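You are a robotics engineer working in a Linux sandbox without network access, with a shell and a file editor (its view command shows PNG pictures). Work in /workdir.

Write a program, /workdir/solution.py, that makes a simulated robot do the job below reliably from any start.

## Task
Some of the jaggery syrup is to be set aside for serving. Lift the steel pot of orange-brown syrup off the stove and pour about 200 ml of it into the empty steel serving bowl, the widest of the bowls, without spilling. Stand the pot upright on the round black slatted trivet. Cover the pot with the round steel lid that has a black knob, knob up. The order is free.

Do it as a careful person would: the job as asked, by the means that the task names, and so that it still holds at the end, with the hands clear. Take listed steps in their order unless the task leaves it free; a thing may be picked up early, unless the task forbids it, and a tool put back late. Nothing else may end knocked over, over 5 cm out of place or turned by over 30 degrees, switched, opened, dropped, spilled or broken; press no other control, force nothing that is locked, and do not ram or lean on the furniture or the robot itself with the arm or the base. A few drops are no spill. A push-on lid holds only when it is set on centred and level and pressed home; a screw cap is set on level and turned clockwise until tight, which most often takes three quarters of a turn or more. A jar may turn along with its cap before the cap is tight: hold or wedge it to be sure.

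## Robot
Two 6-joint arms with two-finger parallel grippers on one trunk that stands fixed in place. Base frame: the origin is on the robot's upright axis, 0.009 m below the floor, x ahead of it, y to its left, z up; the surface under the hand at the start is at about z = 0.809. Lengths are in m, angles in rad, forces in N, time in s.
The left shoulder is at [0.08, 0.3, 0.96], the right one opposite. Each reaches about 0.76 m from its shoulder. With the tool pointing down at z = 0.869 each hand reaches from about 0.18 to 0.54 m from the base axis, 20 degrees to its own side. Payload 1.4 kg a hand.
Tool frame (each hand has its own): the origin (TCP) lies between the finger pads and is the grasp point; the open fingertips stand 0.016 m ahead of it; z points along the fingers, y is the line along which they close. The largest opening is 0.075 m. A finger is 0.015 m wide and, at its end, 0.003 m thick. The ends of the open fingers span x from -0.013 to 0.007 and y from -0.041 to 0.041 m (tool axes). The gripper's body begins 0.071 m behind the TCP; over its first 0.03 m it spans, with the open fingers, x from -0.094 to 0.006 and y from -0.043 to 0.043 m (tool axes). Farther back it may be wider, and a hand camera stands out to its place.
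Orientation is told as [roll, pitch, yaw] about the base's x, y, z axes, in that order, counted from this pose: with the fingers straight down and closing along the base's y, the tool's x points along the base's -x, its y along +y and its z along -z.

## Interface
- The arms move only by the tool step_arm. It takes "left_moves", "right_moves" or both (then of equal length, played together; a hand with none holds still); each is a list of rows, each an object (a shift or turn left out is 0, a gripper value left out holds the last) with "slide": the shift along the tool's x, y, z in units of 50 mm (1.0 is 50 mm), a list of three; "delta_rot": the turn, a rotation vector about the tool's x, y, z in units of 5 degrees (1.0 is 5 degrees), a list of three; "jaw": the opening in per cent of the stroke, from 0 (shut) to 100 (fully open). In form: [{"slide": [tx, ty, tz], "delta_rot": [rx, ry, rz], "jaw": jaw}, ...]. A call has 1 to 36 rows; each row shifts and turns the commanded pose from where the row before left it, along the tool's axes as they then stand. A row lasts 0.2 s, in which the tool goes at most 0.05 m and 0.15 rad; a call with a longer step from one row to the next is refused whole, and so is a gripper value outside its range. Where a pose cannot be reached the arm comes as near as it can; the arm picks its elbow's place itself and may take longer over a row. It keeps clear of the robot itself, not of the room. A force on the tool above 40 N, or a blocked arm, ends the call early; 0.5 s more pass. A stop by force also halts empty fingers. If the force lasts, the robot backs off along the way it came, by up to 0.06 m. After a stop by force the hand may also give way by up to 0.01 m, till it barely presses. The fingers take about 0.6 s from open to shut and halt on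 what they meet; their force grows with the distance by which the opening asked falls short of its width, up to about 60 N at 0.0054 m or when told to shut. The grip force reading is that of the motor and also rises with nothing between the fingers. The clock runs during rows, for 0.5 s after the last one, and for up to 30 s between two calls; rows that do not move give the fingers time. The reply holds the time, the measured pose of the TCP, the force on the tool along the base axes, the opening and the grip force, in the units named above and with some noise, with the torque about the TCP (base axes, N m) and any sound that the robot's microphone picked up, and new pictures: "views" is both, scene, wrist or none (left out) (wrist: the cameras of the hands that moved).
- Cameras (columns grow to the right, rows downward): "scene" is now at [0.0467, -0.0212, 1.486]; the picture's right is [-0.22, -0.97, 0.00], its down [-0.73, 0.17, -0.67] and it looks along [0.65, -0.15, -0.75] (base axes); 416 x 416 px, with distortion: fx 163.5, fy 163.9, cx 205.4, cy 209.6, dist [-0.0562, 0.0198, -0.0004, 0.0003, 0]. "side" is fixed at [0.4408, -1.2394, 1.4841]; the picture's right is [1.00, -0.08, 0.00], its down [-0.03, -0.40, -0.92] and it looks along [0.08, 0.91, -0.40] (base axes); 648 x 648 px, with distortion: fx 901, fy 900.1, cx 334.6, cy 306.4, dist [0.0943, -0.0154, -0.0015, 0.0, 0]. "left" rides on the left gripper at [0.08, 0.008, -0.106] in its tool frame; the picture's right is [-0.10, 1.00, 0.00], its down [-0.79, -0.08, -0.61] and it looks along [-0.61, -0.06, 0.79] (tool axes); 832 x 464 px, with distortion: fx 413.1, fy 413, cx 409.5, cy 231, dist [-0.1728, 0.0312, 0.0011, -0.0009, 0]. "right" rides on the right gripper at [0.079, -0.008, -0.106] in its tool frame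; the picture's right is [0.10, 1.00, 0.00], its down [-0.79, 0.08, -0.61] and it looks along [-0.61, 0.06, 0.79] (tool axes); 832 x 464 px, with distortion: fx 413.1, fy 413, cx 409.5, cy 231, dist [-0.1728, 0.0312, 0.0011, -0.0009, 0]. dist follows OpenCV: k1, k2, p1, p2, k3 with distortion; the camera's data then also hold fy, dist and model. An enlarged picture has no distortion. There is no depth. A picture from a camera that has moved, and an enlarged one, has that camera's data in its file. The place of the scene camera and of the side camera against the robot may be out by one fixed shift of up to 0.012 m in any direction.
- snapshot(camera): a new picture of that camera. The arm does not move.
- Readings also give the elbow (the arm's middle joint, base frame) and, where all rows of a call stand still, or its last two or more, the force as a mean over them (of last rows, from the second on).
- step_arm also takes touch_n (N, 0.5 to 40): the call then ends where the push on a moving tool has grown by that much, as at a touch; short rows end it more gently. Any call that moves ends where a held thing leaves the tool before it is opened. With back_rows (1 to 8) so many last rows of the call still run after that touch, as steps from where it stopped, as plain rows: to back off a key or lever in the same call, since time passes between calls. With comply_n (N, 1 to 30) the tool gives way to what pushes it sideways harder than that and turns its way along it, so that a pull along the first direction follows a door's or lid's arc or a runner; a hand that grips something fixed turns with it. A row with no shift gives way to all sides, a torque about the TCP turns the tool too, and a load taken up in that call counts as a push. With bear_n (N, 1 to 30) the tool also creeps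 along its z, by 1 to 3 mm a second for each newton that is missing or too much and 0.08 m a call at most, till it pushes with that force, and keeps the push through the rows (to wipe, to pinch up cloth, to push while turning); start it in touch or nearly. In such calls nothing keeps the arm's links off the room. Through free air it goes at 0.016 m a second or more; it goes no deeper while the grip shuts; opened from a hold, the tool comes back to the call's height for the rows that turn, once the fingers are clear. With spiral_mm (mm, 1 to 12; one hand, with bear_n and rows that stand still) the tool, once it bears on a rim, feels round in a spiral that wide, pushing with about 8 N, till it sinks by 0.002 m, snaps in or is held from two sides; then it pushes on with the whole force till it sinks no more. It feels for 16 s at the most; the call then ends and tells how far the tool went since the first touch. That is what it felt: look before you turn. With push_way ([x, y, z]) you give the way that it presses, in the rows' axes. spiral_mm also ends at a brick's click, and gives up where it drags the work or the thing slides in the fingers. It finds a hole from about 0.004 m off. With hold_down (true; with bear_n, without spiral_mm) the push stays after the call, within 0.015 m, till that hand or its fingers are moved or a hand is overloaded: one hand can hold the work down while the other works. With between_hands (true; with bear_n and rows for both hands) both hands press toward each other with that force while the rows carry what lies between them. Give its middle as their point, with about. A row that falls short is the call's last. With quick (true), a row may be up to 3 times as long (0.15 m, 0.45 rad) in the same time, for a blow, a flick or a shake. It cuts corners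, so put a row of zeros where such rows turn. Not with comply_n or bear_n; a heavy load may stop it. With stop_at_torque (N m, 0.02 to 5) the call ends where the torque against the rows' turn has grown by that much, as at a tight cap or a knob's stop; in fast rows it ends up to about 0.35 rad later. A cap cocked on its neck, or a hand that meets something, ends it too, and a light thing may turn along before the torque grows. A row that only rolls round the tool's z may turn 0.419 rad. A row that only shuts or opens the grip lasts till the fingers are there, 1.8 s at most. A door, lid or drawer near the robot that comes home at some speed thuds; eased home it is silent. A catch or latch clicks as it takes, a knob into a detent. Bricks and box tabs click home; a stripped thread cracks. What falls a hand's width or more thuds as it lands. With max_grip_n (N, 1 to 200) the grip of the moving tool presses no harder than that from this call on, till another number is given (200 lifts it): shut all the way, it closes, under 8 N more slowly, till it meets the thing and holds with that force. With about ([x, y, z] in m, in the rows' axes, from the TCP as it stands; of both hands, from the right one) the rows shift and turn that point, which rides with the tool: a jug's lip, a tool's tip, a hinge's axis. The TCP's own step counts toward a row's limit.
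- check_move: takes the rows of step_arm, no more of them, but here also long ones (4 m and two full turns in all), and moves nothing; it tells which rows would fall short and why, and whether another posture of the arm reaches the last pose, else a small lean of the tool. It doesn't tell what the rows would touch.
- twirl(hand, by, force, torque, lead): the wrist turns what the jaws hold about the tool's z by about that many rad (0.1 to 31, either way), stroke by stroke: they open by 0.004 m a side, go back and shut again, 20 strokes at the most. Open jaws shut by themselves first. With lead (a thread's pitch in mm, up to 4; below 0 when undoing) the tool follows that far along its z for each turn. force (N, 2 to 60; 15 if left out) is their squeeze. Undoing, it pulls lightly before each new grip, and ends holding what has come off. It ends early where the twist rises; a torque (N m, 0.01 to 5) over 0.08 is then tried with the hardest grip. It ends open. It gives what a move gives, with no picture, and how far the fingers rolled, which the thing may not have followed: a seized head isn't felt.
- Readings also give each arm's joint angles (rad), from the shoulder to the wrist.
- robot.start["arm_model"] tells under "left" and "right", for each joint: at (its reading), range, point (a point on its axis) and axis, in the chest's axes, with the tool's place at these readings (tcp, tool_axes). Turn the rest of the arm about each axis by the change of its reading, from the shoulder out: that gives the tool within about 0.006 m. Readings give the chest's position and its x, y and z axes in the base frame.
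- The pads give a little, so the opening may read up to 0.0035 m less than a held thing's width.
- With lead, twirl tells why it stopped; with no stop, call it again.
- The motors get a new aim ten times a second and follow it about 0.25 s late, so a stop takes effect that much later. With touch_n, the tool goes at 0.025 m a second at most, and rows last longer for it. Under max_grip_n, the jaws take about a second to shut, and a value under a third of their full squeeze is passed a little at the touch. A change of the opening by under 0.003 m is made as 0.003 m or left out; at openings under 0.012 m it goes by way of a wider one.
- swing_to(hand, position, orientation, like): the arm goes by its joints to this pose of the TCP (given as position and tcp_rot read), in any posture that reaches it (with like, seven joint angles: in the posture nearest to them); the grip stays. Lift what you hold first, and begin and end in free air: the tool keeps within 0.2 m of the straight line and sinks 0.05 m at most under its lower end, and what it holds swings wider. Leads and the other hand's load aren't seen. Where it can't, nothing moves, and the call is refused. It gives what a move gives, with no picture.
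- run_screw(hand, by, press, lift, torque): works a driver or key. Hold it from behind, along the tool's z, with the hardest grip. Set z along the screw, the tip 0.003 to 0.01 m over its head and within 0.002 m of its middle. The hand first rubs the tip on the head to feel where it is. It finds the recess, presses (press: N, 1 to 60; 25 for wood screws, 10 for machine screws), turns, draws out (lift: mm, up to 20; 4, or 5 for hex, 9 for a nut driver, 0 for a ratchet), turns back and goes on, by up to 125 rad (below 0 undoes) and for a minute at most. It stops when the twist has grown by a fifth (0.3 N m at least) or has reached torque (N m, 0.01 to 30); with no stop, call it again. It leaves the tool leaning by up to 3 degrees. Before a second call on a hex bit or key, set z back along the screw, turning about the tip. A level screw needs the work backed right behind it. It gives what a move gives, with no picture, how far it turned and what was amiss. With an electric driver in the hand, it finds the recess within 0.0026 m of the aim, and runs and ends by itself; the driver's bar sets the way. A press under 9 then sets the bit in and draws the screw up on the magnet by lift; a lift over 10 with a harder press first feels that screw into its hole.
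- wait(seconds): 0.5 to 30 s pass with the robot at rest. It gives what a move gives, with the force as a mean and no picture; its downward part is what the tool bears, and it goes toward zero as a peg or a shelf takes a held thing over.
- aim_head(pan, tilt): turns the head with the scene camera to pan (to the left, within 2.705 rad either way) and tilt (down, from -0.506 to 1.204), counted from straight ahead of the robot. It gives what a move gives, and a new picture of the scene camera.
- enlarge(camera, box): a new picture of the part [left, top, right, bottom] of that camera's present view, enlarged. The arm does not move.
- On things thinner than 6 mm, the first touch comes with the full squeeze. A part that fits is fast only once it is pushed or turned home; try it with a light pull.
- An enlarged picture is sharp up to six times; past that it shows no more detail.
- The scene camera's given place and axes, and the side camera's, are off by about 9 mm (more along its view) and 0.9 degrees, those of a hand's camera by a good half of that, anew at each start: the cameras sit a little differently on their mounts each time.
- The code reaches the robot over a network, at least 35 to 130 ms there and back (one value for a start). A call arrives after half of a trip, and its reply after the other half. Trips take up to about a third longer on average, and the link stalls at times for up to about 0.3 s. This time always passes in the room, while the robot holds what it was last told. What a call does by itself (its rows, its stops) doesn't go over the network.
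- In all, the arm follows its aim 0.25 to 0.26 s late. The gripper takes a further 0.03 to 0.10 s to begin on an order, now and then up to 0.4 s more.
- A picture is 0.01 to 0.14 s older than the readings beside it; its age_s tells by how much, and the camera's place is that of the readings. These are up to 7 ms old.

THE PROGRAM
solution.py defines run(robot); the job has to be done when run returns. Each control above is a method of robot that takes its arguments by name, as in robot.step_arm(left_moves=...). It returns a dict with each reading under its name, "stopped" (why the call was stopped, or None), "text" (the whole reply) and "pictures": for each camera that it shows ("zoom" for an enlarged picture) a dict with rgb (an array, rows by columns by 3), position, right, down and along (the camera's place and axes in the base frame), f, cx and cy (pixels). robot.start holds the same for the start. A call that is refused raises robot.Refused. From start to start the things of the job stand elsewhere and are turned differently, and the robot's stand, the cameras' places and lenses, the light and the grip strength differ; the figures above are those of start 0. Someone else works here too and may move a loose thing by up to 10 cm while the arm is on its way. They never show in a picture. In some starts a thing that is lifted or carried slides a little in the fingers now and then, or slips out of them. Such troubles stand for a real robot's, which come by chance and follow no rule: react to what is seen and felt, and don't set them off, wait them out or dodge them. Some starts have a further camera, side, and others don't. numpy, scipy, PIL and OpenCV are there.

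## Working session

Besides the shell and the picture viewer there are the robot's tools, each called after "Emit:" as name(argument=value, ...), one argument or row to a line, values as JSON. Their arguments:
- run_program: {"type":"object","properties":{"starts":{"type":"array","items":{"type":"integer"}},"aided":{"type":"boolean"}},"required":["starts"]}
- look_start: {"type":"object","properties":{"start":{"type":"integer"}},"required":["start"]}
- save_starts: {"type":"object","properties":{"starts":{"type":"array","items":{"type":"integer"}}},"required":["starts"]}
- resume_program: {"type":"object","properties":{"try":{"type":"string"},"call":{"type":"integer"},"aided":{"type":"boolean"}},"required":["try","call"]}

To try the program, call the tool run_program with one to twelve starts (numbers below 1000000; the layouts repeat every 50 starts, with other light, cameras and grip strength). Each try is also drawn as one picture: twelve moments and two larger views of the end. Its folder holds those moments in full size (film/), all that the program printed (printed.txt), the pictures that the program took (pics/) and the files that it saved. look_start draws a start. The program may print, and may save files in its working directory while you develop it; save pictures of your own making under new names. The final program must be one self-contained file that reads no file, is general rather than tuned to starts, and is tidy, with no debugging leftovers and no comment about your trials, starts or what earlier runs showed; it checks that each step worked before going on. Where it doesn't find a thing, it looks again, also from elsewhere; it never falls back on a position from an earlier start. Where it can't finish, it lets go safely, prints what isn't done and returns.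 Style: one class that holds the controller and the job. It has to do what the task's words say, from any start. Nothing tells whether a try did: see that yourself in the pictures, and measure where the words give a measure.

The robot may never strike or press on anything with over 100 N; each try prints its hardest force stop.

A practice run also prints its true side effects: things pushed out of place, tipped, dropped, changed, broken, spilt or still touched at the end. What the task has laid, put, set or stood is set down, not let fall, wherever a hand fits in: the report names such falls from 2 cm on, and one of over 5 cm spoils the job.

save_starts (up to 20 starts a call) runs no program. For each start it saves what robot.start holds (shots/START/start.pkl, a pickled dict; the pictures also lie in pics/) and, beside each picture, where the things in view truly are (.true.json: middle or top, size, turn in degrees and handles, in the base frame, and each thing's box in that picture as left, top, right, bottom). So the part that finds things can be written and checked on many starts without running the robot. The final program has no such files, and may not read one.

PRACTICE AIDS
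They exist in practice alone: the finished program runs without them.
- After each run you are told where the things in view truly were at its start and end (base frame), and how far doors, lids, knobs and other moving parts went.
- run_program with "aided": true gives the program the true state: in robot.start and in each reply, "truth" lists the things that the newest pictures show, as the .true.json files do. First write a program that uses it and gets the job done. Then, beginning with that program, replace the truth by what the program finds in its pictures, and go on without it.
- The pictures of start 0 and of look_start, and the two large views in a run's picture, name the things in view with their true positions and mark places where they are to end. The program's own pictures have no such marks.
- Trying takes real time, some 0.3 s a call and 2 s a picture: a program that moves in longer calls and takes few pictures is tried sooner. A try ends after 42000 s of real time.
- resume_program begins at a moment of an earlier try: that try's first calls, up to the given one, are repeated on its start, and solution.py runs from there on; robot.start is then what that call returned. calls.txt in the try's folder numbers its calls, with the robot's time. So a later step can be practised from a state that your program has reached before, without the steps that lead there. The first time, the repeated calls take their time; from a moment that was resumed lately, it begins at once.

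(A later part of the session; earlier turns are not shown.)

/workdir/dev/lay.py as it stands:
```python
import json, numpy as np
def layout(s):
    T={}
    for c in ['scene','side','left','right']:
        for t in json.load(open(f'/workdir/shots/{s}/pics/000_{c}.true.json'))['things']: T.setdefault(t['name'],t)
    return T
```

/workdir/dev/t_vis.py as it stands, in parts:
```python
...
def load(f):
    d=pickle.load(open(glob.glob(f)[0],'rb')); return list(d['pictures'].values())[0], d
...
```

```bash
cd /workdir; cat dev/lib.py; echo ------; cat dev/e3.py; echo ------; cat dev/e4.py; echo -----; cat dev/plan.py
```

```text
import math, pickle, json
import numpy as np, cv2
from scipy.spatial.transform import Rotation as Rot
DOWN = np.diag([-1.0, 1.0, -1.0])
UP = np.array([0.0, 0.0, 1.0])
def unit(v):
    v = np.asarray(v, float); return v / np.linalg.norm(v)
def turn(axis, a):
    return Rot.from_rotvec(unit(axis) * a).as_matrix()
def from_rpy(r): return Rot.from_euler('xyz', r).as_matrix() @ DOWN
def to_rpy(R): return Rot.from_matrix(R @ DOWN).as_euler('xyz')
def heading(a): return np.array([math.cos(a), math.sin(a), 0.0])
LO = np.array([-2.58309,-1.53589,0.03491,-1.53589,0.03491,-2.05949]); HI=np.array([3.01942,2.05949,3.05433,1.53589,3.10669,2.05949])
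def fk(model, q, chest=(0,0,0.96)):
    p = np.array(model['tcp'], float); R = np.array(model['tool_axes'], float).T
    for i in reversed(range(7)):
        ax = np.array(model['axis'][i], float)
        if not ax.any(): continue
        T = turn(ax, q[i] - model['at'][i]); o = np.array(model['point'][i])
        p = o + T @ (p - o); R = T @ R
    return p + chest, R
def ik(hand, p, R):
    s = 1 if hand == 'right' else -1
    W = p - 0.1666 * R[:, 2] - 0.0437 * R[:, 0] - np.array([0.06, -0.3 * s, 0.96])
    az = math.atan2(W[1], W[0]); f = heading(az); l = np.cross(UP, f)
    z = R[:, 2]
    side = math.asin(np.clip(z @ l, -1, 1))
    dip = math.atan2(-z[2], z @ f)
    r = math.hypot(W[0], W[1]) - 0.02 - 0.0739 * math.cos(dip); h = W[2] + 0.0739 * math.sin(dip)
    a, b = 0.264, 0.2523
    d = math.hypot(r, h); dd = min(d, a + b - 1e-6)
    e1 = math.atan2(h, r) + math.acos(np.clip((a*a + dd*dd - b*b) / (2*a*dd), -1, 1))
    e2 = math.atan2(h, r) - math.acos(np.clip((b*b + dd*dd - a*a) / (2*b*dd), -1, 1))
    q2 = math.pi/2 - e1; q3 = 1.811 - e2 - q2; q4 = math.pi/2 + dip - q2 - q3
    x0 = -f * math.sin(dip) - UP * math.cos(dip); y0 = np.cross(z, x0)
    roll = math.atan2(R[:, 0] @ y0, R[:, 0] @ x0)
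    q = np.array([s * az, q2, q3, q4, math.pi/2 - s * side, s * roll])
    return q, a + b - d, float(min((q - LO).min(), (HI - q).min()))
def q7(q): return [float(v) for v in (q[0], q[1], 0, *q[2:])]
def tool_R(az, dip, roll):
    f = heading(az); z = f * math.cos(dip) - UP * math.sin(dip)
    x0 = -f * math.sin(dip) - UP * math.cos(dip); y0 = np.cross(z, x0)
    x = x0 * math.cos(roll) + y0 * math.sin(roll)
    return np.column_stack([x, np.cross(z, x), z])
class Dev:
    def __init__(s, robot):
        s.r = robot; s.last = robot.start; s.truth = {}; s.n = 0
        s.cmd = {h: s.pose(h) for h in ('left', 'right')}
        s.take(robot.start)
    def pose(s, h): return np.array(s.last[h + '_position']), from_rpy(s.last[h + '_tcp_rot'])
    def take(s, rep, tag=None):
        if 'left_position' in rep: s.last = rep
        t = rep.get('truth')
        if t:
            for x in (t['things'] if isinstance(t, dict) and 'things' in t else t):
                if isinstance(x, dict): s.truth[x['name']] = x
        if tag:
            pickle.dump(dict(rep, last={k: v for k, v in s.last.items() if k != 'pictures'}, known=s.truth), open(f'd{s.n:02d}_{tag}.pkl', 'wb')); s.n += 1
        if rep.get('stopped'): print('STOPPED', rep['stopped'])
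        return rep
    def show(s, h, tag=''):
        p, R = s.pose(h); cp, cR = s.cmd[h]; L = s.last
        print(tag, h, 't', L['time_s'], 'p', p, 'err', np.round((p - cp) * 1000, 1), np.round(np.degrees(Rot.from_matrix(R @ cR.T).as_rotvec()), 1), 'F', L[h + '_ft_force'], 'T', L[h + '_torque'], 'gap', L[h + '_finger_gap'], L[h + '_grip_force'], 'q', np.delete(L[h + '_joint angles'], 2), 'dq', np.round(np.degrees(ik(h, p, R)[0] - ik(h, cp, cR)[0]), 1))
    def tp(s, n='steel pot'):
        t = s.truth[n]; print('    TRUE', n, t['centre'], 'yaw', t['yaw'], 'tilt', t['tilt'], t['foot_top_z'])
    def swing(s, h, p, R):
        p = np.array(p, float); q, _, _ = ik(h, p, R)
        s.take(s.r.swing_to(hand=h, position=[float(v) for v in p], orientation=[float(v) for v in to_rpy(R)], like=q7(q)))
        s.cmd[h] = (p, R)
    def rows(s, h, poses, jaw=None):
        p, R = s.cmd[h]; out = []
        for p2, R2 in poses:
            row = dict(slide=[float(v) for v in R.T @ (p2 - p) / 0.05], delta_rot=[float(v) for v in np.degrees(Rot.from_matrix(R.T @ R2).as_rotvec()) / 5])
            if jaw is not None: row['jaw'] = jaw
            out.append(row); p, R = p2, R2
        s.cmd[h] = (p, R); return out
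    def line(s, h, p2, R2=None, step=0.03, astep=0.1, n=None):
        p, R = s.cmd[h]; p2 = np.array(p2, float); R2 = R if R2 is None else R2
        w = Rot.from_matrix(R.T @ R2).as_rotvec()
        n = n or max(1, math.ceil(np.linalg.norm(p2 - p) / step), math.ceil(np.linalg.norm(w) / astep))
        return [(p + (p2 - p) * k / n, R @ Rot.from_rotvec(w * k / n).as_matrix()) for k in range(1, n + 1)]
    def move(s, h, p2, R2=None, step=0.03, astep=0.1, jaw=None, **kw):
        return s.path(h, s.line(h, p2, R2, step, astep), jaw, **kw)
    def path(s, h, poses, jaw=None, **kw):
        rows = s.rows(h, poses, jaw)
        for i in range(0, len(rows), 36):
            rep = s.take(s.r.step_arm(**{h + '_moves': rows[i:i + 36]}, **kw))
        return rep
    def jaw(s, h, v, n=1, **kw): return s.take(s.r.step_arm(**{h + '_moves': [dict(jaw=v)] * n}, **kw))
    def snap(s, c, tag=None): return s.take(s.r.snapshot(camera=c), tag or c)
    def zoom(s, c, pic, P, half, tag='zoom'):
        u = project(pic, np.array(P)[None])[0]; d = np.linalg.norm(np.array(P) - pic['position']); w = half * pic['f'] / d
        H, W = pic['rgb'].shape[:2]
        box = [int(max(0, u[0] - w)), int(max(0, u[1] - w)), int(min(W, u[0] + w)), int(min(H, u[1] + w))]
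        return s.take(s.r.enlarge(camera=c, box=box), tag)
def project(pic, P):
    d = np.asarray(P, float) - pic['position']; z = d @ pic['along']
    x = d @ pic['right'] / z; y = d @ pic['down'] / z
    k = pic.get('dist')
    if k is not None:
        r2 = x*x + y*y; g = 1 + r2 * (k[0] + r2 * (k[1] + r2 * k[4]))
        x, y = x*g + 2*k[2]*x*y + k[3]*(r2 + 2*x*x), y*g + k[2]*(r2 + 2*y*y) + 2*k[3]*x*y
    return np.stack([pic['cx'] + pic['f'] * x, pic['cy'] + pic.get('fy', pic['f']) * y], -1)
def chain(hand, q):
    s = 1 if hand == 'right' else -1
    f = heading(s * q[0]); l = np.cross(UP, f); ray = lambda e: f * math.cos(e) + UP * math.sin(e)
    o1 = np.array([0.06, -0.3 * s, 0.96]); o2 = o1 + 0.02 * f; o3 = o2 + 0.264 * ray(math.pi/2 - q[1])
    o4 = o3 + 0.2523 * ray(1.811 - q[1] - q[2]); dip = q[1] + q[2] + q[3] - math.pi/2
    W = o4 + 0.0739 * ray(-dip); side = s * (math.pi/2 - q[4])
    z = ray(-dip) * math.cos(side) + l * math.sin(side); x0 = ray(-dip - math.pi/2)
    x = x0 * math.cos(q[5]) + np.cross(z, x0) * math.sin(s * q[5])
    return W + 0.1666 * z + 0.0437 * x, np.column_stack([x, np.cross(z, x), z]), np.array([o1, o2, o3, o4, W, W]), np.array([s * UP, l, l, l, s * x0, s * z])
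K = np.array([80, 80, 80, 10, 10, 10.])
def lever(hand, q, com):
    p, R, o, ax = chain(hand, q); return (np.cross(p + R @ com - o, UP) * ax).sum(1)
------
def run(robot):
    np.set_printoptions(precision=4, suppress=True, linewidth=200)
    rad = math.radians
    D = Dev(robot); T = D.truth
    pot = np.array(T['steel pot']['centre']); bowl = np.array(T['steel serving bowl']['centre']) + [0, 0, 0.0275]
    side = robot.start['pictures']['side']
    h = 'left'
    D.move(h, [0.36, 0.3, 0.98]); D.move('right', [0.36, -0.3, 0.98])
    D.move('right', [0.16, -0.6, 1.03], tool_R(-1.25, 1.2, 0))
    sc = D.take(robot.aim_head(pan=0.0, tilt=0.85), 'head')['pictures']['scene']
    D.zoom('scene', sc, pot, 0.14, 'pot'); D.zoom('scene', sc, bowl, 0.1, 'bowl')
    az = math.atan2(pot[1] - 0.3, pot[0] - 0.06); top = pot + [0, 0, 0.030]
    G = tool_R(0, rad(10), math.pi / 2); g0 = np.array([-0.089, 0, 0]); com = G.T @ (np.array([0, 0, -0.05]) - g0)
    R = turn(UP, az) @ G
    g = top - heading(az) * 0.089
    D.swing(h, g - R[:, 2] * 0.12, R)
    D.move(h, g - R[:, 2] * 0.04, jaw=40)
    D.move(h, g + R[:, 2] * 0.008, step=0.008); D.show(h, 'at')
    D.jaw(h, 0, 2); D.show(h, 'shut'); D.snap(h); D.tp()
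    S = dict(c=D.cmd[h][0] + heading(az) * 0.089, az=az, tilt=0.0, w=0.0)
    def go(n, **kw):
        poses = []; A = dict(S)
        for k in range(1, n + 1):
            u = (1 - math.cos(math.pi * k / n)) / 2
            for key, v in kw.items(): S[key] = A[key] + (v - A[key]) * u
            Rp = turn(heading(S['az']), -S['tilt']) @ turn(UP, S['az'])
            q = ik(h, S['c'] + Rp @ g0, Rp @ G)[0]
            poses.append(chain(h, q + S['w'] * lever(h, q, com) / K)[:2])
        D.path(h, poses + poses[-1:])
        qm = ik(h, *D.pose(h))[0]; qc = ik(h, *D.cmd[h])[0]
        print('go t', D.last['time_s'], 'tilt', round(math.degrees(S['tilt']), 1), 'mid', S['c'] - Rp[:, 2] * 0.037, 'qerr', np.round(np.degrees(qm - q), 1), 'W', np.round(((qc - qm) * K / (lever(h, qm, com) + 1e-9))[[1, 2, 3, 5]], 1), 'F', D.last[h + '_ft_force'], D.last[h + '_finger_gap'], [l for l in D.last['text'].split('\n') if 'sound' in l or 'heard' in l])
    go(12, w=6.0, c=S['c'] + [0, 0, 0.05]); D.snap(h); D.tp()
    go(8, c=S['c'] + [0, 0, 0.05]); D.snap(h); D.tp()
    go(8, c=S['c'] - [0, 0, 0.05]); D.snap(h); D.tp()
    az2 = math.atan2(bowl[1] - 0.3, bowl[0] - 0.06); out = heading(az2 + math.pi / 2)
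    def centre(t): return bowl + [0, 0, 0.095 - 0.035 * t] - 0.01 * out - 0.09 * (out * math.cos(t) - UP * math.sin(t))
    go(12, c=S['c'] - heading(az) * 0.1)
    c = centre(0); c[2] = S['c'][2]
    go(25, c=c, az=az2); D.snap(h); D.tp()
    go(15, c=centre(rad(20)), tilt=rad(20)); D.snap(h); D.tp()
    for t in range(26, 50, 2):
        go(4, c=centre(rad(t)), tilt=rad(t)); D.take(robot.wait(seconds=1.5))
        D.zoom('scene', sc, bowl, 0.11, 'pour'); D.tp()
        D.zoom('side', side, bowl + [0, 0, 0.04], 0.13, 'spour')
    for k in range(2):
        D.take(robot.wait(seconds=6)); D.zoom('scene', sc, bowl, 0.11, 'pour'); D.zoom('side', side, bowl + [0, 0, 0.04], 0.13, 'spour'); D.tp()
    go(8, c=centre(rad(20)), tilt=rad(20)); D.snap(h); D.tp()
    go(8, c=centre(0) + [0, 0, 0.03] - 0.05 * out, tilt=0); D.zoom('scene', sc, bowl, 0.11, 'pour'); D.tp()
------
def run(robot):
    rad = math.radians
    D = Dev(robot); T = D.truth
    for h, s in (('right', -1), ('left', 1)):
        D.move(h, [0.38, 0.3 * s, 0.99], step=0.045)
        D.swing(h, [0.08, 0.62 * s, 1.05], tool_R(1.5 * s, 1.2, 0))
    sc = D.take(robot.aim_head(pan=0.0, tilt=0.88), 'head')['pictures']['scene']
    pot = np.array(T['steel pot']['centre']); bowl = np.array(T['steel serving bowl']['centre'])
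    lid = np.array(T['steel pot lid']['centre']); tri = np.array(T['trivet']['centre'])
    for n, P in (('pot', pot + [0, 0, .037]), ('bowl', bowl), ('lid', lid), ('trivet', tri)):
        D.zoom('scene', sc, P, 0.16, n)
    h = 'left'
    az = math.atan2(lid[1] - 0.3, lid[0] - 0.06); R = tool_R(az, rad(55), 0)
    D.swing(h, lid + [0, 0, 0.07] - 0.02 * heading(az), R); D.snap(h, 'wlid')
    D.move(h, lid + [0, 0, 0.2], step=0.045)
    for h, s in (('left', 1), ('right', -1)):
        az = math.atan2(pot[1] - 0.3 * s, pot[0] - 0.06); top = pot + [0, 0, 0.037]
        D.swing(h, np.array([0.06, 0.3 * s, 1.15]) + heading(az) * 0.48, tool_R(az, rad(25), 0)); D.snap(h, 'tips' + h)
        R = tool_R(az, rad(10), math.pi / 2); g = top - heading(az) * 0.089
        D.swing(h, g - R[:, 2] * 0.06 + R[:, 0] * 0.04 + [0, 0, 0.03], R); D.snap(h, 'look' + h)
        D.move(h, g - R[:, 2] * 0.04); D.snap(h, 'near' + h)
        if h == 'left':
            D.move(h, g - R[:, 2] * 0.15, step=0.045); D.swing(h, [0.08, 0.62 * s, 1.05], tool_R(1.5 * s, 1.2, 0))
-----
from lib import *
from lay import layout
rad=np.radians
def vik(hand,p,R):
    s = 1 if hand == 'right' else -1
    z=R[...,2]; x=R[...,0]
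    W = p - 0.1666 * z - 0.0437 * x - np.array([0.06, -0.3 * s, 0.96])
    az=np.arctan2(W[...,1],W[...,0]); f=np.stack([np.cos(az),np.sin(az),0*az],-1); l=np.cross(UP,f)
    side=np.arcsin((z*l).sum(-1)); dip=np.arctan2(-z[...,2],(z*f).sum(-1))
    rw=np.hypot(W[...,0],W[...,1]); r=rw-0.02-0.0739*np.cos(dip); h=W[...,2]+0.0739*np.sin(dip)
    a,b=0.264,0.2523; d=np.hypot(r,h); dd=np.clip(d,0.02,a+b-1e-6)
    e1=np.arctan2(h,r)+np.arccos((a*a+dd*dd-b*b)/(2*a*dd)); e2=np.arctan2(h,r)-np.arccos((b*b+dd*dd-a*a)/(2*b*dd))
    q2=np.pi/2-e1; q3=1.811-e2-q2; q4=np.pi/2+dip-q2-q3
    x0=-f*np.sin(dip)[...,None]-UP*np.cos(dip)[...,None]; y0=np.cross(z,x0)
    roll=np.arctan2((x*y0).sum(-1),(x*x0).sum(-1))
    return np.stack([s*az,q2,q3,q4,np.pi/2-s*side,s*roll],-1),a+b-d,rw
def ok(h,c,Rp,roll):
    q,m,rw=vik(h,c+Rp@np.array([-0.089,0,-0.001]),Rp@tool_R(0,rad(10),roll))
    return np.min([np.degrees(np.minimum(q-LO,HI-q).min(-1))-5,np.degrees(q[...,3]-LO[3])-15,m*1000,75-abs(np.degrees(q[...,4])-90),(rw-0.14)*500],0)
Z=lambda a: Rot.from_rotvec(a[:,None]*UP).as_matrix()
H=lambda a: np.stack([np.cos(a),np.sin(a),0*a],-1)
for s in range(30):
    T=layout(s); pot=np.array(T['steel pot']['centre'])+[0,0,.037]; b=np.array(T['steel serving bowl']['centre'])+[0,0,.0275]; t=np.array(T['trivet']['centre'])+[0,0,.0075]
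    line=f'{s:2d} '
    for h,roll in (('right',rad(90)),('left',rad(90))):
        a=rad(np.arange(-180,180,2.))
        m=ok(h,pot+[0,0,.03],Z(a),roll); line+=f'| {h} pick {m.max():3.0f} '
        for phi in (0,30,60,90,120):
            m=1e9
            for tilt in (15,30,48):
                Rt=Rot.from_rotvec(H(a+np.pi/2)*rad(tilt)).as_matrix(); c=b+[0,0,0.085-tilt*.0006]-np.einsum('nij,nj->ni',Rt,H(a))*0.09-H(a)*0.005
                m=np.minimum(m,ok(h,c,Rt@Z(a-rad(phi)),roll))
            line+=f'{phi}:{m.max():3.0f}@{np.degrees(a[m.argmax()]):4.0f} '
        m=ok(h,t+[0,0,.074],Z(a),roll); line+=f'set {m.max():3.0f}@{np.degrees(a[m.argmax()]):4.0f} '
    print(line)
```

View /workdir/start0/pics/000_side.png

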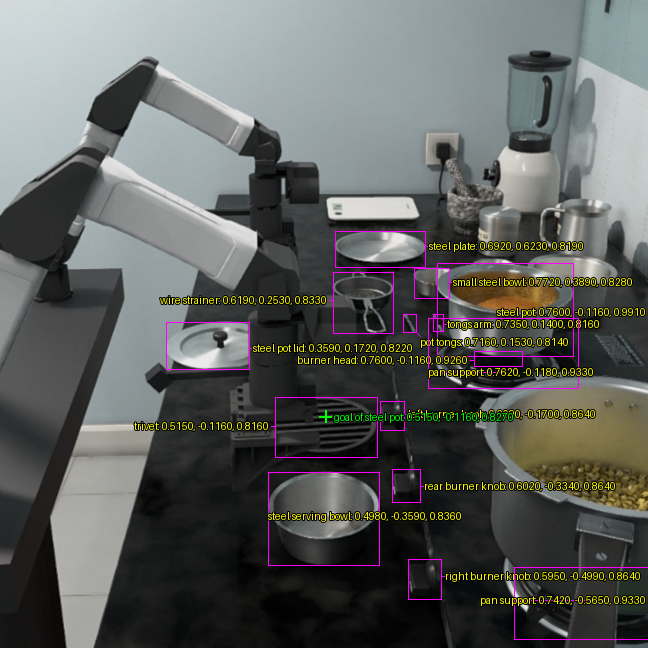

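```bash
cd /workdir; ls runs; ls runs/006_start2 | head -80; cat runs/006_start2/printed.txt | head -80; cat dev/mont.py dev/lay.py; python3 -c "
import pickle
d=pickle.load(open('shots/0/start.pkl','rb'))
for k,v in d.items():
    if k not in('pictures',): print(k, v if k!='text' else '')
for k,v in d['pictures'].items(): print(k,{a:b for a,b in v.items() if a!='rgb'})
"
```

```text
003_start2
004_start2
005_start2
006_start2
007_start0
007_start1
007_start3
007_start4
007_start5
007_start6
007_start7
007_start8
calls.txt
d00_head.pkl
d01_pot.pkl
d02_bowl.pkl
d03_left.pkl
d04_left.pkl
d05_left.pkl
d06_left.pkl
d07_left.pkl
d08_left.pkl
d09_pour.pkl
d10_spour.pkl
d11_pour.pkl
d12_spour.pkl
d13_pour.pkl
d14_spour.pkl
d15_pour.pkl
d16_spour.pkl
d17_pour.pkl
d18_spour.pkl
d19_pour.pkl
d20_spour.pkl
d21_pour.pkl
d22_spour.pkl
d23_pour.pkl
d24_spour.pkl
d25_pour.pkl
d26_spour.pkl
d27_pour.pkl
d28_spour.pkl
d29_pour.pkl
d30_spour.pkl
d31_pour.pkl
d32_spour.pkl
d33_pour.pkl
d34_spour.pkl
d35_pour.pkl
d36_spour.pkl
d37_left.pkl
d38_pour.pkl
film
film.png
pics
printed.txt
solution.py
at left t 12.3 p [0.7011 0.1036 1.0215] err [-2.3 -1.   5.9] [-0.5 -0.6  0.1] F [-7.0, 2.8, 0.8] T [-0.03, -0.06, 0.03] gap 0.0304 0.1 q [ 0.384  0.754  1.431 -0.45   1.66  -1.552] dq [ 0.2 -0.7  0.6 -0.5  0.3  0.3]
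shut left t 13.5 p [0.7021 0.104  1.0199] err [-1.3 -0.6  4.3] [-2.3 -0.3  0.5] F [-4.3, 1.6, 0.1] T [-0.38, 0.24, 0.14] gap 0.0026 51.9 q [ 0.384  0.757  1.426 -0.454  1.662 -1.52 ] dq [ 0.2 -0.4  0.3 -0.7  0.3  2.1]
    TRUE steel pot [0.784, 0.079, 0.988] yaw -88.0 tilt 1 [0.949, 1.027]
go t 16.9 tilt 0.0 mid [0.7885 0.0787 1.0286] qerr [ 0.1  1.9  0.8 -0.2 -0.1  0.7] W [9.6 8.2 6.  9.1] F [-1.8, 1.0, -9.9] 0.0026 []
    TRUE steel pot [0.784, 0.078, 0.993] yaw -89.0 tilt 6 [0.943, 1.043]
go t 19.4 tilt 0.0 mid [0.7885 0.0787 1.0786] qerr [ 0.1  2.8  1.8  3.  -0.2  0.7] W [11.4 10.6  8.   9.3] F [-2.0, 0.3, -12.4] 0.0026 []
    TRUE steel pot [0.779, 0.08, 1.003] yaw -90.0 tilt 11 [0.943, 1.063]
go t 21.9 tilt 0.0 mid [0.7885 0.0787 1.0286] qerr [ 0.1  1.2 -0.2  3.1 -0.1  0.7] W [8.3 5.5 7.9 9.2] F [5.1, -2.2, -5.7] 0.0026 []
    TRUE steel pot [0.781, 0.079, 0.994] yaw -90.0 tilt 7 [0.941, 1.047]
go t 25.2 tilt 0.0 mid [0.6929 0.1078 1.0286] qerr [-0.2  1.8  0.   2.5 -1.   0.7] W [10.   6.2  7.5  9.2] F [6.9, -2.3, -8.2] 0.0026 []
go t 31.0 tilt 0.0 mid [ 0.3645 -0.2165  1.0286] qerr [-0.1  0.1  1.6  3.5 -1.3  0.7] W [ 6.3 10.6  8.3  8.8] F [-2.0, 6.6, -9.1] 0.0026 []
    TRUE steel pot [0.358, -0.207, 0.994] yaw -123.0 tilt 9 [0.938, 1.05]
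go t 35.0 tilt 20.0 mid [ 0.359  -0.2211  0.9383] qerr [ 0.2  0.   0.1  4.2 -0.9  0.7] W [ 6.2  6.5  8.6 10.2] F [-0.9, 0.2, -5.1] 0.0026 []
    TRUE steel pot [0.348, -0.216, 0.912] yaw -122.0 tilt 16 [0.84, 0.983]
go t 36.7 tilt 26.0 mid [ 0.3591 -0.221   0.9448] qerr [ 0.3  1.4 -0.   2.3 -0.6 -0.1] W [9.6 6.  7.5 5.5] F [1.3, -6.5, -10.3] 0.0026 []
    TRUE steel pot [0.349, -0.22, 0.914] yaw -121.0 tilt 21 [0.834, 0.994]
go t 40.7 tilt 28.0 mid [ 0.3593 -0.2209  0.947 ] qerr [ 0.4  1.8  0.   2.4 -0.7  0.9] W [10.5  6.3  7.5 13.1] F [1.3, -5.3, -11.3] 0.0026 []
    TRUE steel pot [0.347, -0.22, 0.91] yaw -120.0 tilt 24 [0.825, 0.995]
go t 44.6 tilt 30.0 mid [ 0.3596 -0.2206  0.9491] qerr [ 0.4  2.   0.1  2.5 -0.8  0.7] W [10.8  6.6  7.6 11.8] F [1.3, -5.0, -10.7] 0.0026 []
    TRUE steel pot [0.347, -0.218, 0.909] yaw -120.0 tilt 26 [0.822, 0.997]
go t 48.5 tilt 32.0 mid [ 0.36   -0.2203  0.9513] qerr [ 0.3  1.7  0.3  3.2 -0.8  0.8] W [10.4  7.   8.  13.7] F [1.4, -4.2, -10.0] 0.0026 []
    TRUE steel pot [0.347, -0.216, 0.908] yaw -119.0 tilt 28 [0.817, 0.999]
go t 52.5 tilt 34.0 mid [ 0.3605 -0.2199  0.9534] qerr [ 0.4  2.   0.2  3.5 -0.7  1. ] W [11.   6.7  8.2 16.8] F [1.8, -5.1, -11.4] 0.0026 []
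    TRUE steel pot [0.347, -0.216, 0.907] yaw -118.0 tilt 30 [0.813, 1.002]
go t 56.4 tilt 36.0 mid [ 0.3611 -0.2194  0.9555] qerr [ 0.3  2.   0.2  3.3 -0.7  0.8] W [11.1  6.7  8.1 15.6] F [1.8, -6.6, -10.8] 0.0026 []
    TRUE steel pot [0.349, -0.215, 0.91] yaw -118.0 tilt 32 [0.813, 1.007]
go t 60.3 tilt 38.0 mid [ 0.3617 -0.2188  0.9575] qerr [ 0.3  1.7  0.1  2.9 -0.3  0.8] W [10.3  6.4  7.8 17.4] F [0.8, -4.7, -8.9] 0.0026 []
    TRUE steel pot [0.351, -0.215, 0.917] yaw -117.0 tilt 34 [0.818, 1.016]
go t 64.3 tilt 40.0 mid [ 0.3625 -0.2182  0.9596] qerr [ 0.3  1.3 -0.   2.5 -0.2  0.8] W [ 9.3  6.1  7.5 19. ] F [1.8, -4.1, -8.0] 0.0026 []
    TRUE steel pot [0.353, -0.217, 0.927] yaw -117.0 tilt 36 [0.826, 1.028]
go t 68.2 tilt 42.0 mid [ 0.3633 -0.2175  0.9616] qerr [ 0.5  1.3 -0.1  1.9  0.1  0.4] W [ 9.1  5.8  7.1 12.7] F [1.8, -3.5, -7.9] 0.0026 []
    TRUE steel pot [0.355, -0.217, 0.934] yaw -117.0 tilt 38 [0.831, 1.036]
go t 72.2 tilt 44.0 mid [ 0.3642 -0.2167  0.9635] qerr [ 0.5  1.1 -0.3  0.9  0.4  0.4] W [ 8.7  5.4  6.5 15.7] F [1.4, -3.6, -8.9] 0.0026 []
    TRUE steel pot [0.357, -0.218, 0.944] yaw -117.0 tilt 40 [0.84, 1.048]
go t 76.1 tilt 46.0 mid [ 0.3652 -0.2159  0.9654] qerr [ 0.4  0.8 -0.3  0.9  0.1  0.1] W [ 8.   5.2  6.5 10.2] F [1.6, -5.3, -7.5] 0.0026 []
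    TRUE steel pot [0.359, -0.218, 0.95] yaw -116.0 tilt 42 [0.845, 1.055]
go t 80.1 tilt 48.0 mid [ 0.3663 -0.215   0.9673] qerr [ 0.4  0.9 -0.5 -0.   0.3  0.4] W [ 8.2  4.7  6.  29.8] F [0.5, -3.9, -6.3] 0.0026 []
    TRUE steel pot [0.361, -0.219, 0.957] yaw -116.0 tilt 44 [0.85, 1.064]
    TRUE steel pot [0.361, -0.219, 0.957] yaw -116.0 tilt 44 [0.85, 1.064]
    TRUE steel pot [0.362, -0.219, 0.957] yaw -116.0 tilt 44 [0.85, 1.064]
go t 98.5 tilt 20.0 mid [ 0.359  -0.2211  0.9383] qerr [-0.2 -1.   0.5 -0.6 -0.3  1. ] W [ 3.6  7.4  5.6 12.3] F [-0.4, 4.0, -3.8] 0.0026 []
    TRUE steel pot [0.359, -0.218, 0.945] yaw -121.0 tilt 17 [0.874, 1.015]
go t 101.0 tilt 0.0 mid [ 0.3263 -0.2487  0.9475] qerr [-0.3 -0.8  0.4 -1.7 -0.3  0.5] W [4.  7.2 4.8 8.2] F [0.0, 5.6, -4.6] 0.0026 []
    TRUE steel pot [0.328, -0.246, 0.96] yaw -122.0 tilt 2 [0.918, 1.002]
import sys,glob
from PIL import Image, ImageDraw
def mont(files,out,H=420,W=1700):
    ims=[]
    for f in files:
        m=Image.open(f).convert('RGB') if isinstance(f,str) else Image.fromarray(f)
        m=m.resize((int(m.width*H/m.height),H),Image.LANCZOS)
        if isinstance(f,str): ImageDraw.Draw(m).text((3,3),f.split('/')[-1],fill=(255,255,0))
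        ims.append(m)
    x=y=0;pos=[];mw=0
    for m in ims:
        if x+m.width>W and x>0: x=0;y+=H
        pos.append((x,y));x+=m.width;mw=max(mw,x)
    M=Image.new('RGB',(mw,y+H))
    for m,p in zip(ims,pos): M.paste(m,p)
    M.save(out)
if __name__=='__main__':
    mont(sys.argv[3:],'/tmp/m.png',int(sys.argv[1]),int(sys.argv[2]))
import json, numpy as np
def layout(s):
    T={}
    for c in ['scene','side','left','right']:
        for t in json.load(open(f'/workdir/shots/{s}/pics/000_{c}.true.json'))['things']: T.setdefault(t['name'],t)
    return T
stopped None
text 
time_s 0.0
left_position [0.3977, 0.2984, 0.8853]
left_tcp_rot [-0.009, -0.004, -0.005]
left_ft_force [0.4, 0.0, 0.0]
left_torque [-0.02, -0.04, -0.03]
left_finger_gap 0.0749
left_grip_force 0.0
left_joint angles [0.0, 0.466, 0.0, 1.627, 1.045, 1.562, -0.005]
left_elbow [0.1981, 0.3001, 1.1958]
right_position [0.3974, -0.2994, 0.8843]
right_tcp_rot [-0.007, -0.002, 0.011]
right_ft_force [0.0, 0.1, 0.0]
right_torque [-0.01, 0.0, 0.0]
right_finger_gap 0.0749
right_grip_force 0.1
right_joint angles [0.005, 0.468, 0.0, 1.628, 1.044, 1.578, -0.005]
right_elbow [0.1989, -0.2989, 1.1958]
chest position [-0.0, -0.0001, 0.9598]
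chest axes [[1.0, 0.0, 0.0], [0.0, 1.0, 0.0], [0.0, 0.0, 1.0]]
head pan, tilt [-0.225, 0.841]
arm_model {'left': {'at': [0.00087, 0.46513, 0.0, 1.62752, 1.04545, 1.56172, -0.00506], 'range': [[-2.58309, 3.01942], [-1.53589, 2.05949], [0.0, 0.0], [0.03491, 3.05433], [-1.53589, 1.53589], [0.03491, 3.10669], [-2.05949, 2.05949]], 'point': [[0.06, 0.3, -0.0409], [0.08, 0.3, 0.0], [0.08, 0.3, 0.0], [0.1984, 0.2999, 0.2359], [0.4407, 0.2997, 0.1658], [0.4805, 0.2997, 0.092], [0.4411, 0.2994, 0.0565]], 'axis': [[0.0, 0.0, -1.0], [0.0008, 1.0, 0.0], [0.0, 0.0, 0.0], [0.0008, 1.0, 0.0], [0.0008, 1.0, 0.0], [1.0, -0.0008, 0.0035], [-0.0035, 0.0091, 1.0]], 'slides': [False, False, False, False, False, False, False], 'tcp': [0.3976, 0.2984, -0.0746], 'tool_axes': [[-1.0, 0.0059, -0.0035], [0.0059, 0.9999, -0.0091], [0.0035, -0.0091, -1.0]]}, 'right': {'at': [0.00541, 0.4674, 0.0, 1.62892, 1.04336, 1.57708, -0.00524], 'range': [[-2.58309, 3.01942], [-1.53589, 2.05949], [0.0, 0.0], [0.03491, 3.05433], [-1.53589, 1.53589], [0.03491, 3.10669], [-2.05949, 2.05949]], 'point': [[0.06, -0.3, -0.0409], [0.08, -0.2999, 0.0], [0.08, -0.2999, 0.0], [0.1989, -0.2992, 0.2357], [0.441, -0.2979, 0.1647], [0.4806, -0.2977, 0.0908], [0.4412, -0.2982, 0.0554]], 'axis': [[0.0, 0.0, 1.0], [-0.0054, 1.0, 0.0], [0.0, 0.0, 0.0], [-0.0054, 1.0, 0.0], [-0.0054, 1.0, 0.0], [-1.0, -0.0054, -0.0019], [0.002, -0.0063, -1.0]], 'slides': [False, False, False, False, False, False, False], 'tcp': [0.3974, -0.2995, -0.0757], 'tool_axes': [[-0.9999, -0.0105, -0.0019], [-0.0105, 0.9999, -0.0063], [0.002, -0.0063, -1.0]]}}
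scene {'position': array([ 0.0467, -0.0212,  1.486 ]), 'right': array([-0.2226, -0.9749,  0.    ]), 'down': array([-0.7272,  0.166 , -0.666 ]), 'along': array([ 0.6493, -0.1482, -0.746 ]), 'f': 163.5, 'cx': 205.4, 'cy': 209.6, 'fy': 163.9, 'dist': array([-0.0562,  0.0198, -0.0004,  0.0003,  0.    ]), 'model': 'radial', 'age_s': 0.037}
right {'position': array([ 0.3188, -0.3072,  0.9916]), 'right': array([-0.1083,  0.9941, -0.0057]), 'down': array([0.7859, 0.0892, 0.612 ]), 'along': array([ 0.6089,  0.0618, -0.7909]), 'f': 413.1, 'cx': 409.5, 'cy': 231.0, 'fy': 413.0, 'dist': array([-0.1728,  0.0312,  0.0011, -0.0009,  0.    ]), 'model': 'radial', 'age_s': 0.033}
left {'position': array([0.3175, 0.3071, 0.9912]), 'right': array([ 0.1031,  0.9946, -0.0087]), 'down': array([ 0.7851, -0.0761,  0.6147]), 'along': array([ 0.6107, -0.0702, -0.7887]), 'f': 413.1, 'cx': 409.5, 'cy': 231.0, 'fy': 413.0, 'dist': array([-0.1728,  0.0312,  0.0011, -0.0009,  0.    ]), 'model': 'radial', 'age_s': 0.044}
side {'position': array([ 0.4408, -1.2394,  1.4841]), 'right': array([ 0.9965, -0.0839,  0.    ]), 'down': array([-0.0337, -0.3996, -0.9161]), 'along': array([ 0.0769,  0.9129, -0.401 ]), 'f': 901.0, 'cx': 334.6, 'cy': 306.4, 'fy': 900.1, 'dist': array([ 0.0943, -0.0154, -0.0015,  0.    ,  0.    ]), 'model': 'radial', 'age_s': 0.023}
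```

```bash
cd /workdir/dev; python3 -c "
from lay import *
T=layout(0); print(list(T))
for n in T:
    if 'cooker' in n: print(T[n])
for s in range(30):
    T=layout(s); c=[T[n] for n in T if 'cooker' in n]
    print(s,'pot',T['steel pot']['centre'],'bowl',T['steel serving bowl']['centre'][:2],'tri',T['trivet']['centre'][:2],'lid',T['steel pot lid']['centre'][:2],[(x['centre'][:2],x['yaw']) for x in c])
"
```

```text
['steel pot', 'steel serving bowl', 'trivet', 'steel pot lid', 'rear burner knob', 'wire strainer', 'left burner knob', 'right burner knob', 'pot tongs', 'tongs arm', 'small steel bowl', 'burner head', 'pan support', 'steel plate']
0 pot [0.76, -0.116, 0.991] bowl [0.498, -0.359] tri [0.515, -0.116] lid [0.359, 0.172] []
1 pot [0.759, -0.069, 0.987] bowl [0.397, -0.246] tri [0.512, -0.059] lid [0.403, 0.19] [([0.716, -0.576], -114.0)]
2 pot [0.781, 0.081, 0.987] bowl [0.441, -0.152] tri [0.545, 0.074] lid [0.48, 0.284] [([0.786, -0.429], -109.0)]
3 pot [0.763, 0.018, 0.975] bowl [0.417, -0.213] tri [0.403, -0.019] lid [0.368, 0.26] [([0.753, -0.491], -110.0)]
4 pot [0.768, -0.028, 0.973] bowl [0.417, -0.25] tri [0.409, 0.047] lid [0.439, 0.32] [([0.719, -0.535], -115.0)]
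5 pot [0.749, -0.043, 0.98] bowl [0.499, -0.342] tri [0.524, -0.025] lid [0.344, 0.211] [([0.71, -0.551], -114.0)]
6 pot [0.744, -0.043, 0.978] bowl [0.408, -0.234] tri [0.458, -0.063] lid [0.351, 0.178] [([0.725, -0.552], -111.0)]
7 pot [0.749, 0.021, 0.975] bowl [0.506, -0.223] tri [0.491, 0.004] lid [0.348, 0.174] [([0.76, -0.488], -108.0)]
8 pot [0.748, -0.098, 0.986] bowl [0.418, -0.386] tri [0.459, -0.092] lid [0.389, 0.189] []
9 pot [0.769, -0.045, 0.984] bowl [0.44, -0.184] tri [0.421, 0.014] lid [0.436, 0.307] [([0.693, -0.549], -118.0)]
10 pot [0.772, -0.013, 0.985] bowl [0.446, -0.25] tri [0.447, 0.0] lid [0.452, 0.32] [([0.72, -0.52], -115.0)]
11 pot [0.795, -0.116, 0.988] bowl [0.412, -0.305] tri [0.448, -0.096] lid [0.478, 0.149] []
12 pot [0.761, 0.055, 0.991] bowl [0.443, -0.142] tri [0.431, 0.074] lid [0.393, 0.29] [([0.763, -0.454], -109.0)]
13 pot [0.73, 0.09, 0.986] bowl [0.388, -0.201] tri [0.414, 0.075] lid [0.381, 0.359] [([0.738, -0.419], -108.0)]
14 pot [0.769, -0.058, 0.988] bowl [0.553, -0.29] tri [0.51, -0.063] lid [0.372, 0.173] []
15 pot [0.72, -0.097, 0.976] bowl [0.502, -0.311] tri [0.372, -0.116] lid [0.325, 0.123] []
16 pot [0.746, 0.003, 0.99] bowl [0.473, -0.189] tri [0.476, 0.015] lid [0.364, 0.238] [([0.691, -0.503], -115.0)]
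17 pot [0.735, -0.042, 0.992] bowl [0.369, -0.249] tri [0.362, 0.001] lid [0.359, 0.26] [([0.656, -0.545], -118.0)]
18 pot [0.795, 0.093, 0.978] bowl [0.457, -0.193] tri [0.484, 0.007] lid [0.412, 0.346] []
19 pot [0.785, 0.07, 0.984] bowl [0.575, -0.284] tri [0.556, 0.024] lid [0.398, 0.272] []
20 pot [0.671, -0.012, 0.973] bowl [0.378, -0.229] tri [0.311, -0.012] lid [0.382, 0.208] [([0.647, -0.521], -112.0)]
21 pot [0.758, -0.03, 0.974] bowl [0.518, -0.374] tri [0.373, -0.08] lid [0.383, 0.141] []
22 pot [0.79, -0.084, 0.976] bowl [0.523, -0.307] tri [0.461, -0.092] lid [0.411, 0.168] [([0.725, -0.589], -117.0)]
23 pot [0.747, 0.076, 0.975] bowl [0.466, -0.202] tri [0.342, 0.07] lid [0.355, 0.36] [([0.78, -0.432], -106.0)]
24 pot [0.739, -0.077, 0.988] bowl [0.419, -0.322] tri [0.445, -0.11] lid [0.347, 0.172] []
25 pot [0.731, 0.031, 0.985] bowl [0.466, -0.166] tri [0.472, 0.043] lid [0.344, 0.266] [([0.684, -0.476], -115.0)]
26 pot [0.776, -0.011, 0.991] bowl [0.506, -0.2] tri [0.483, -0.004] lid [0.481, 0.201] [([0.766, -0.52], -110.0)]
27 pot [0.729, 0.007, 0.99] bowl [0.427, -0.271] tri [0.496, 0.037] lid [0.387, 0.322] [([0.679, -0.5], -115.0)]
28 pot [0.776, -0.058, 0.985] bowl [0.489, -0.343] tri [0.546, -0.086] lid [0.354, 0.184] []
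29 pot [0.75, -0.021, 0.984] bowl [0.411, -0.301] tri [0.45, -0.088] lid [0.384, 0.308] [([0.703, -0.528], -115.0)]
```

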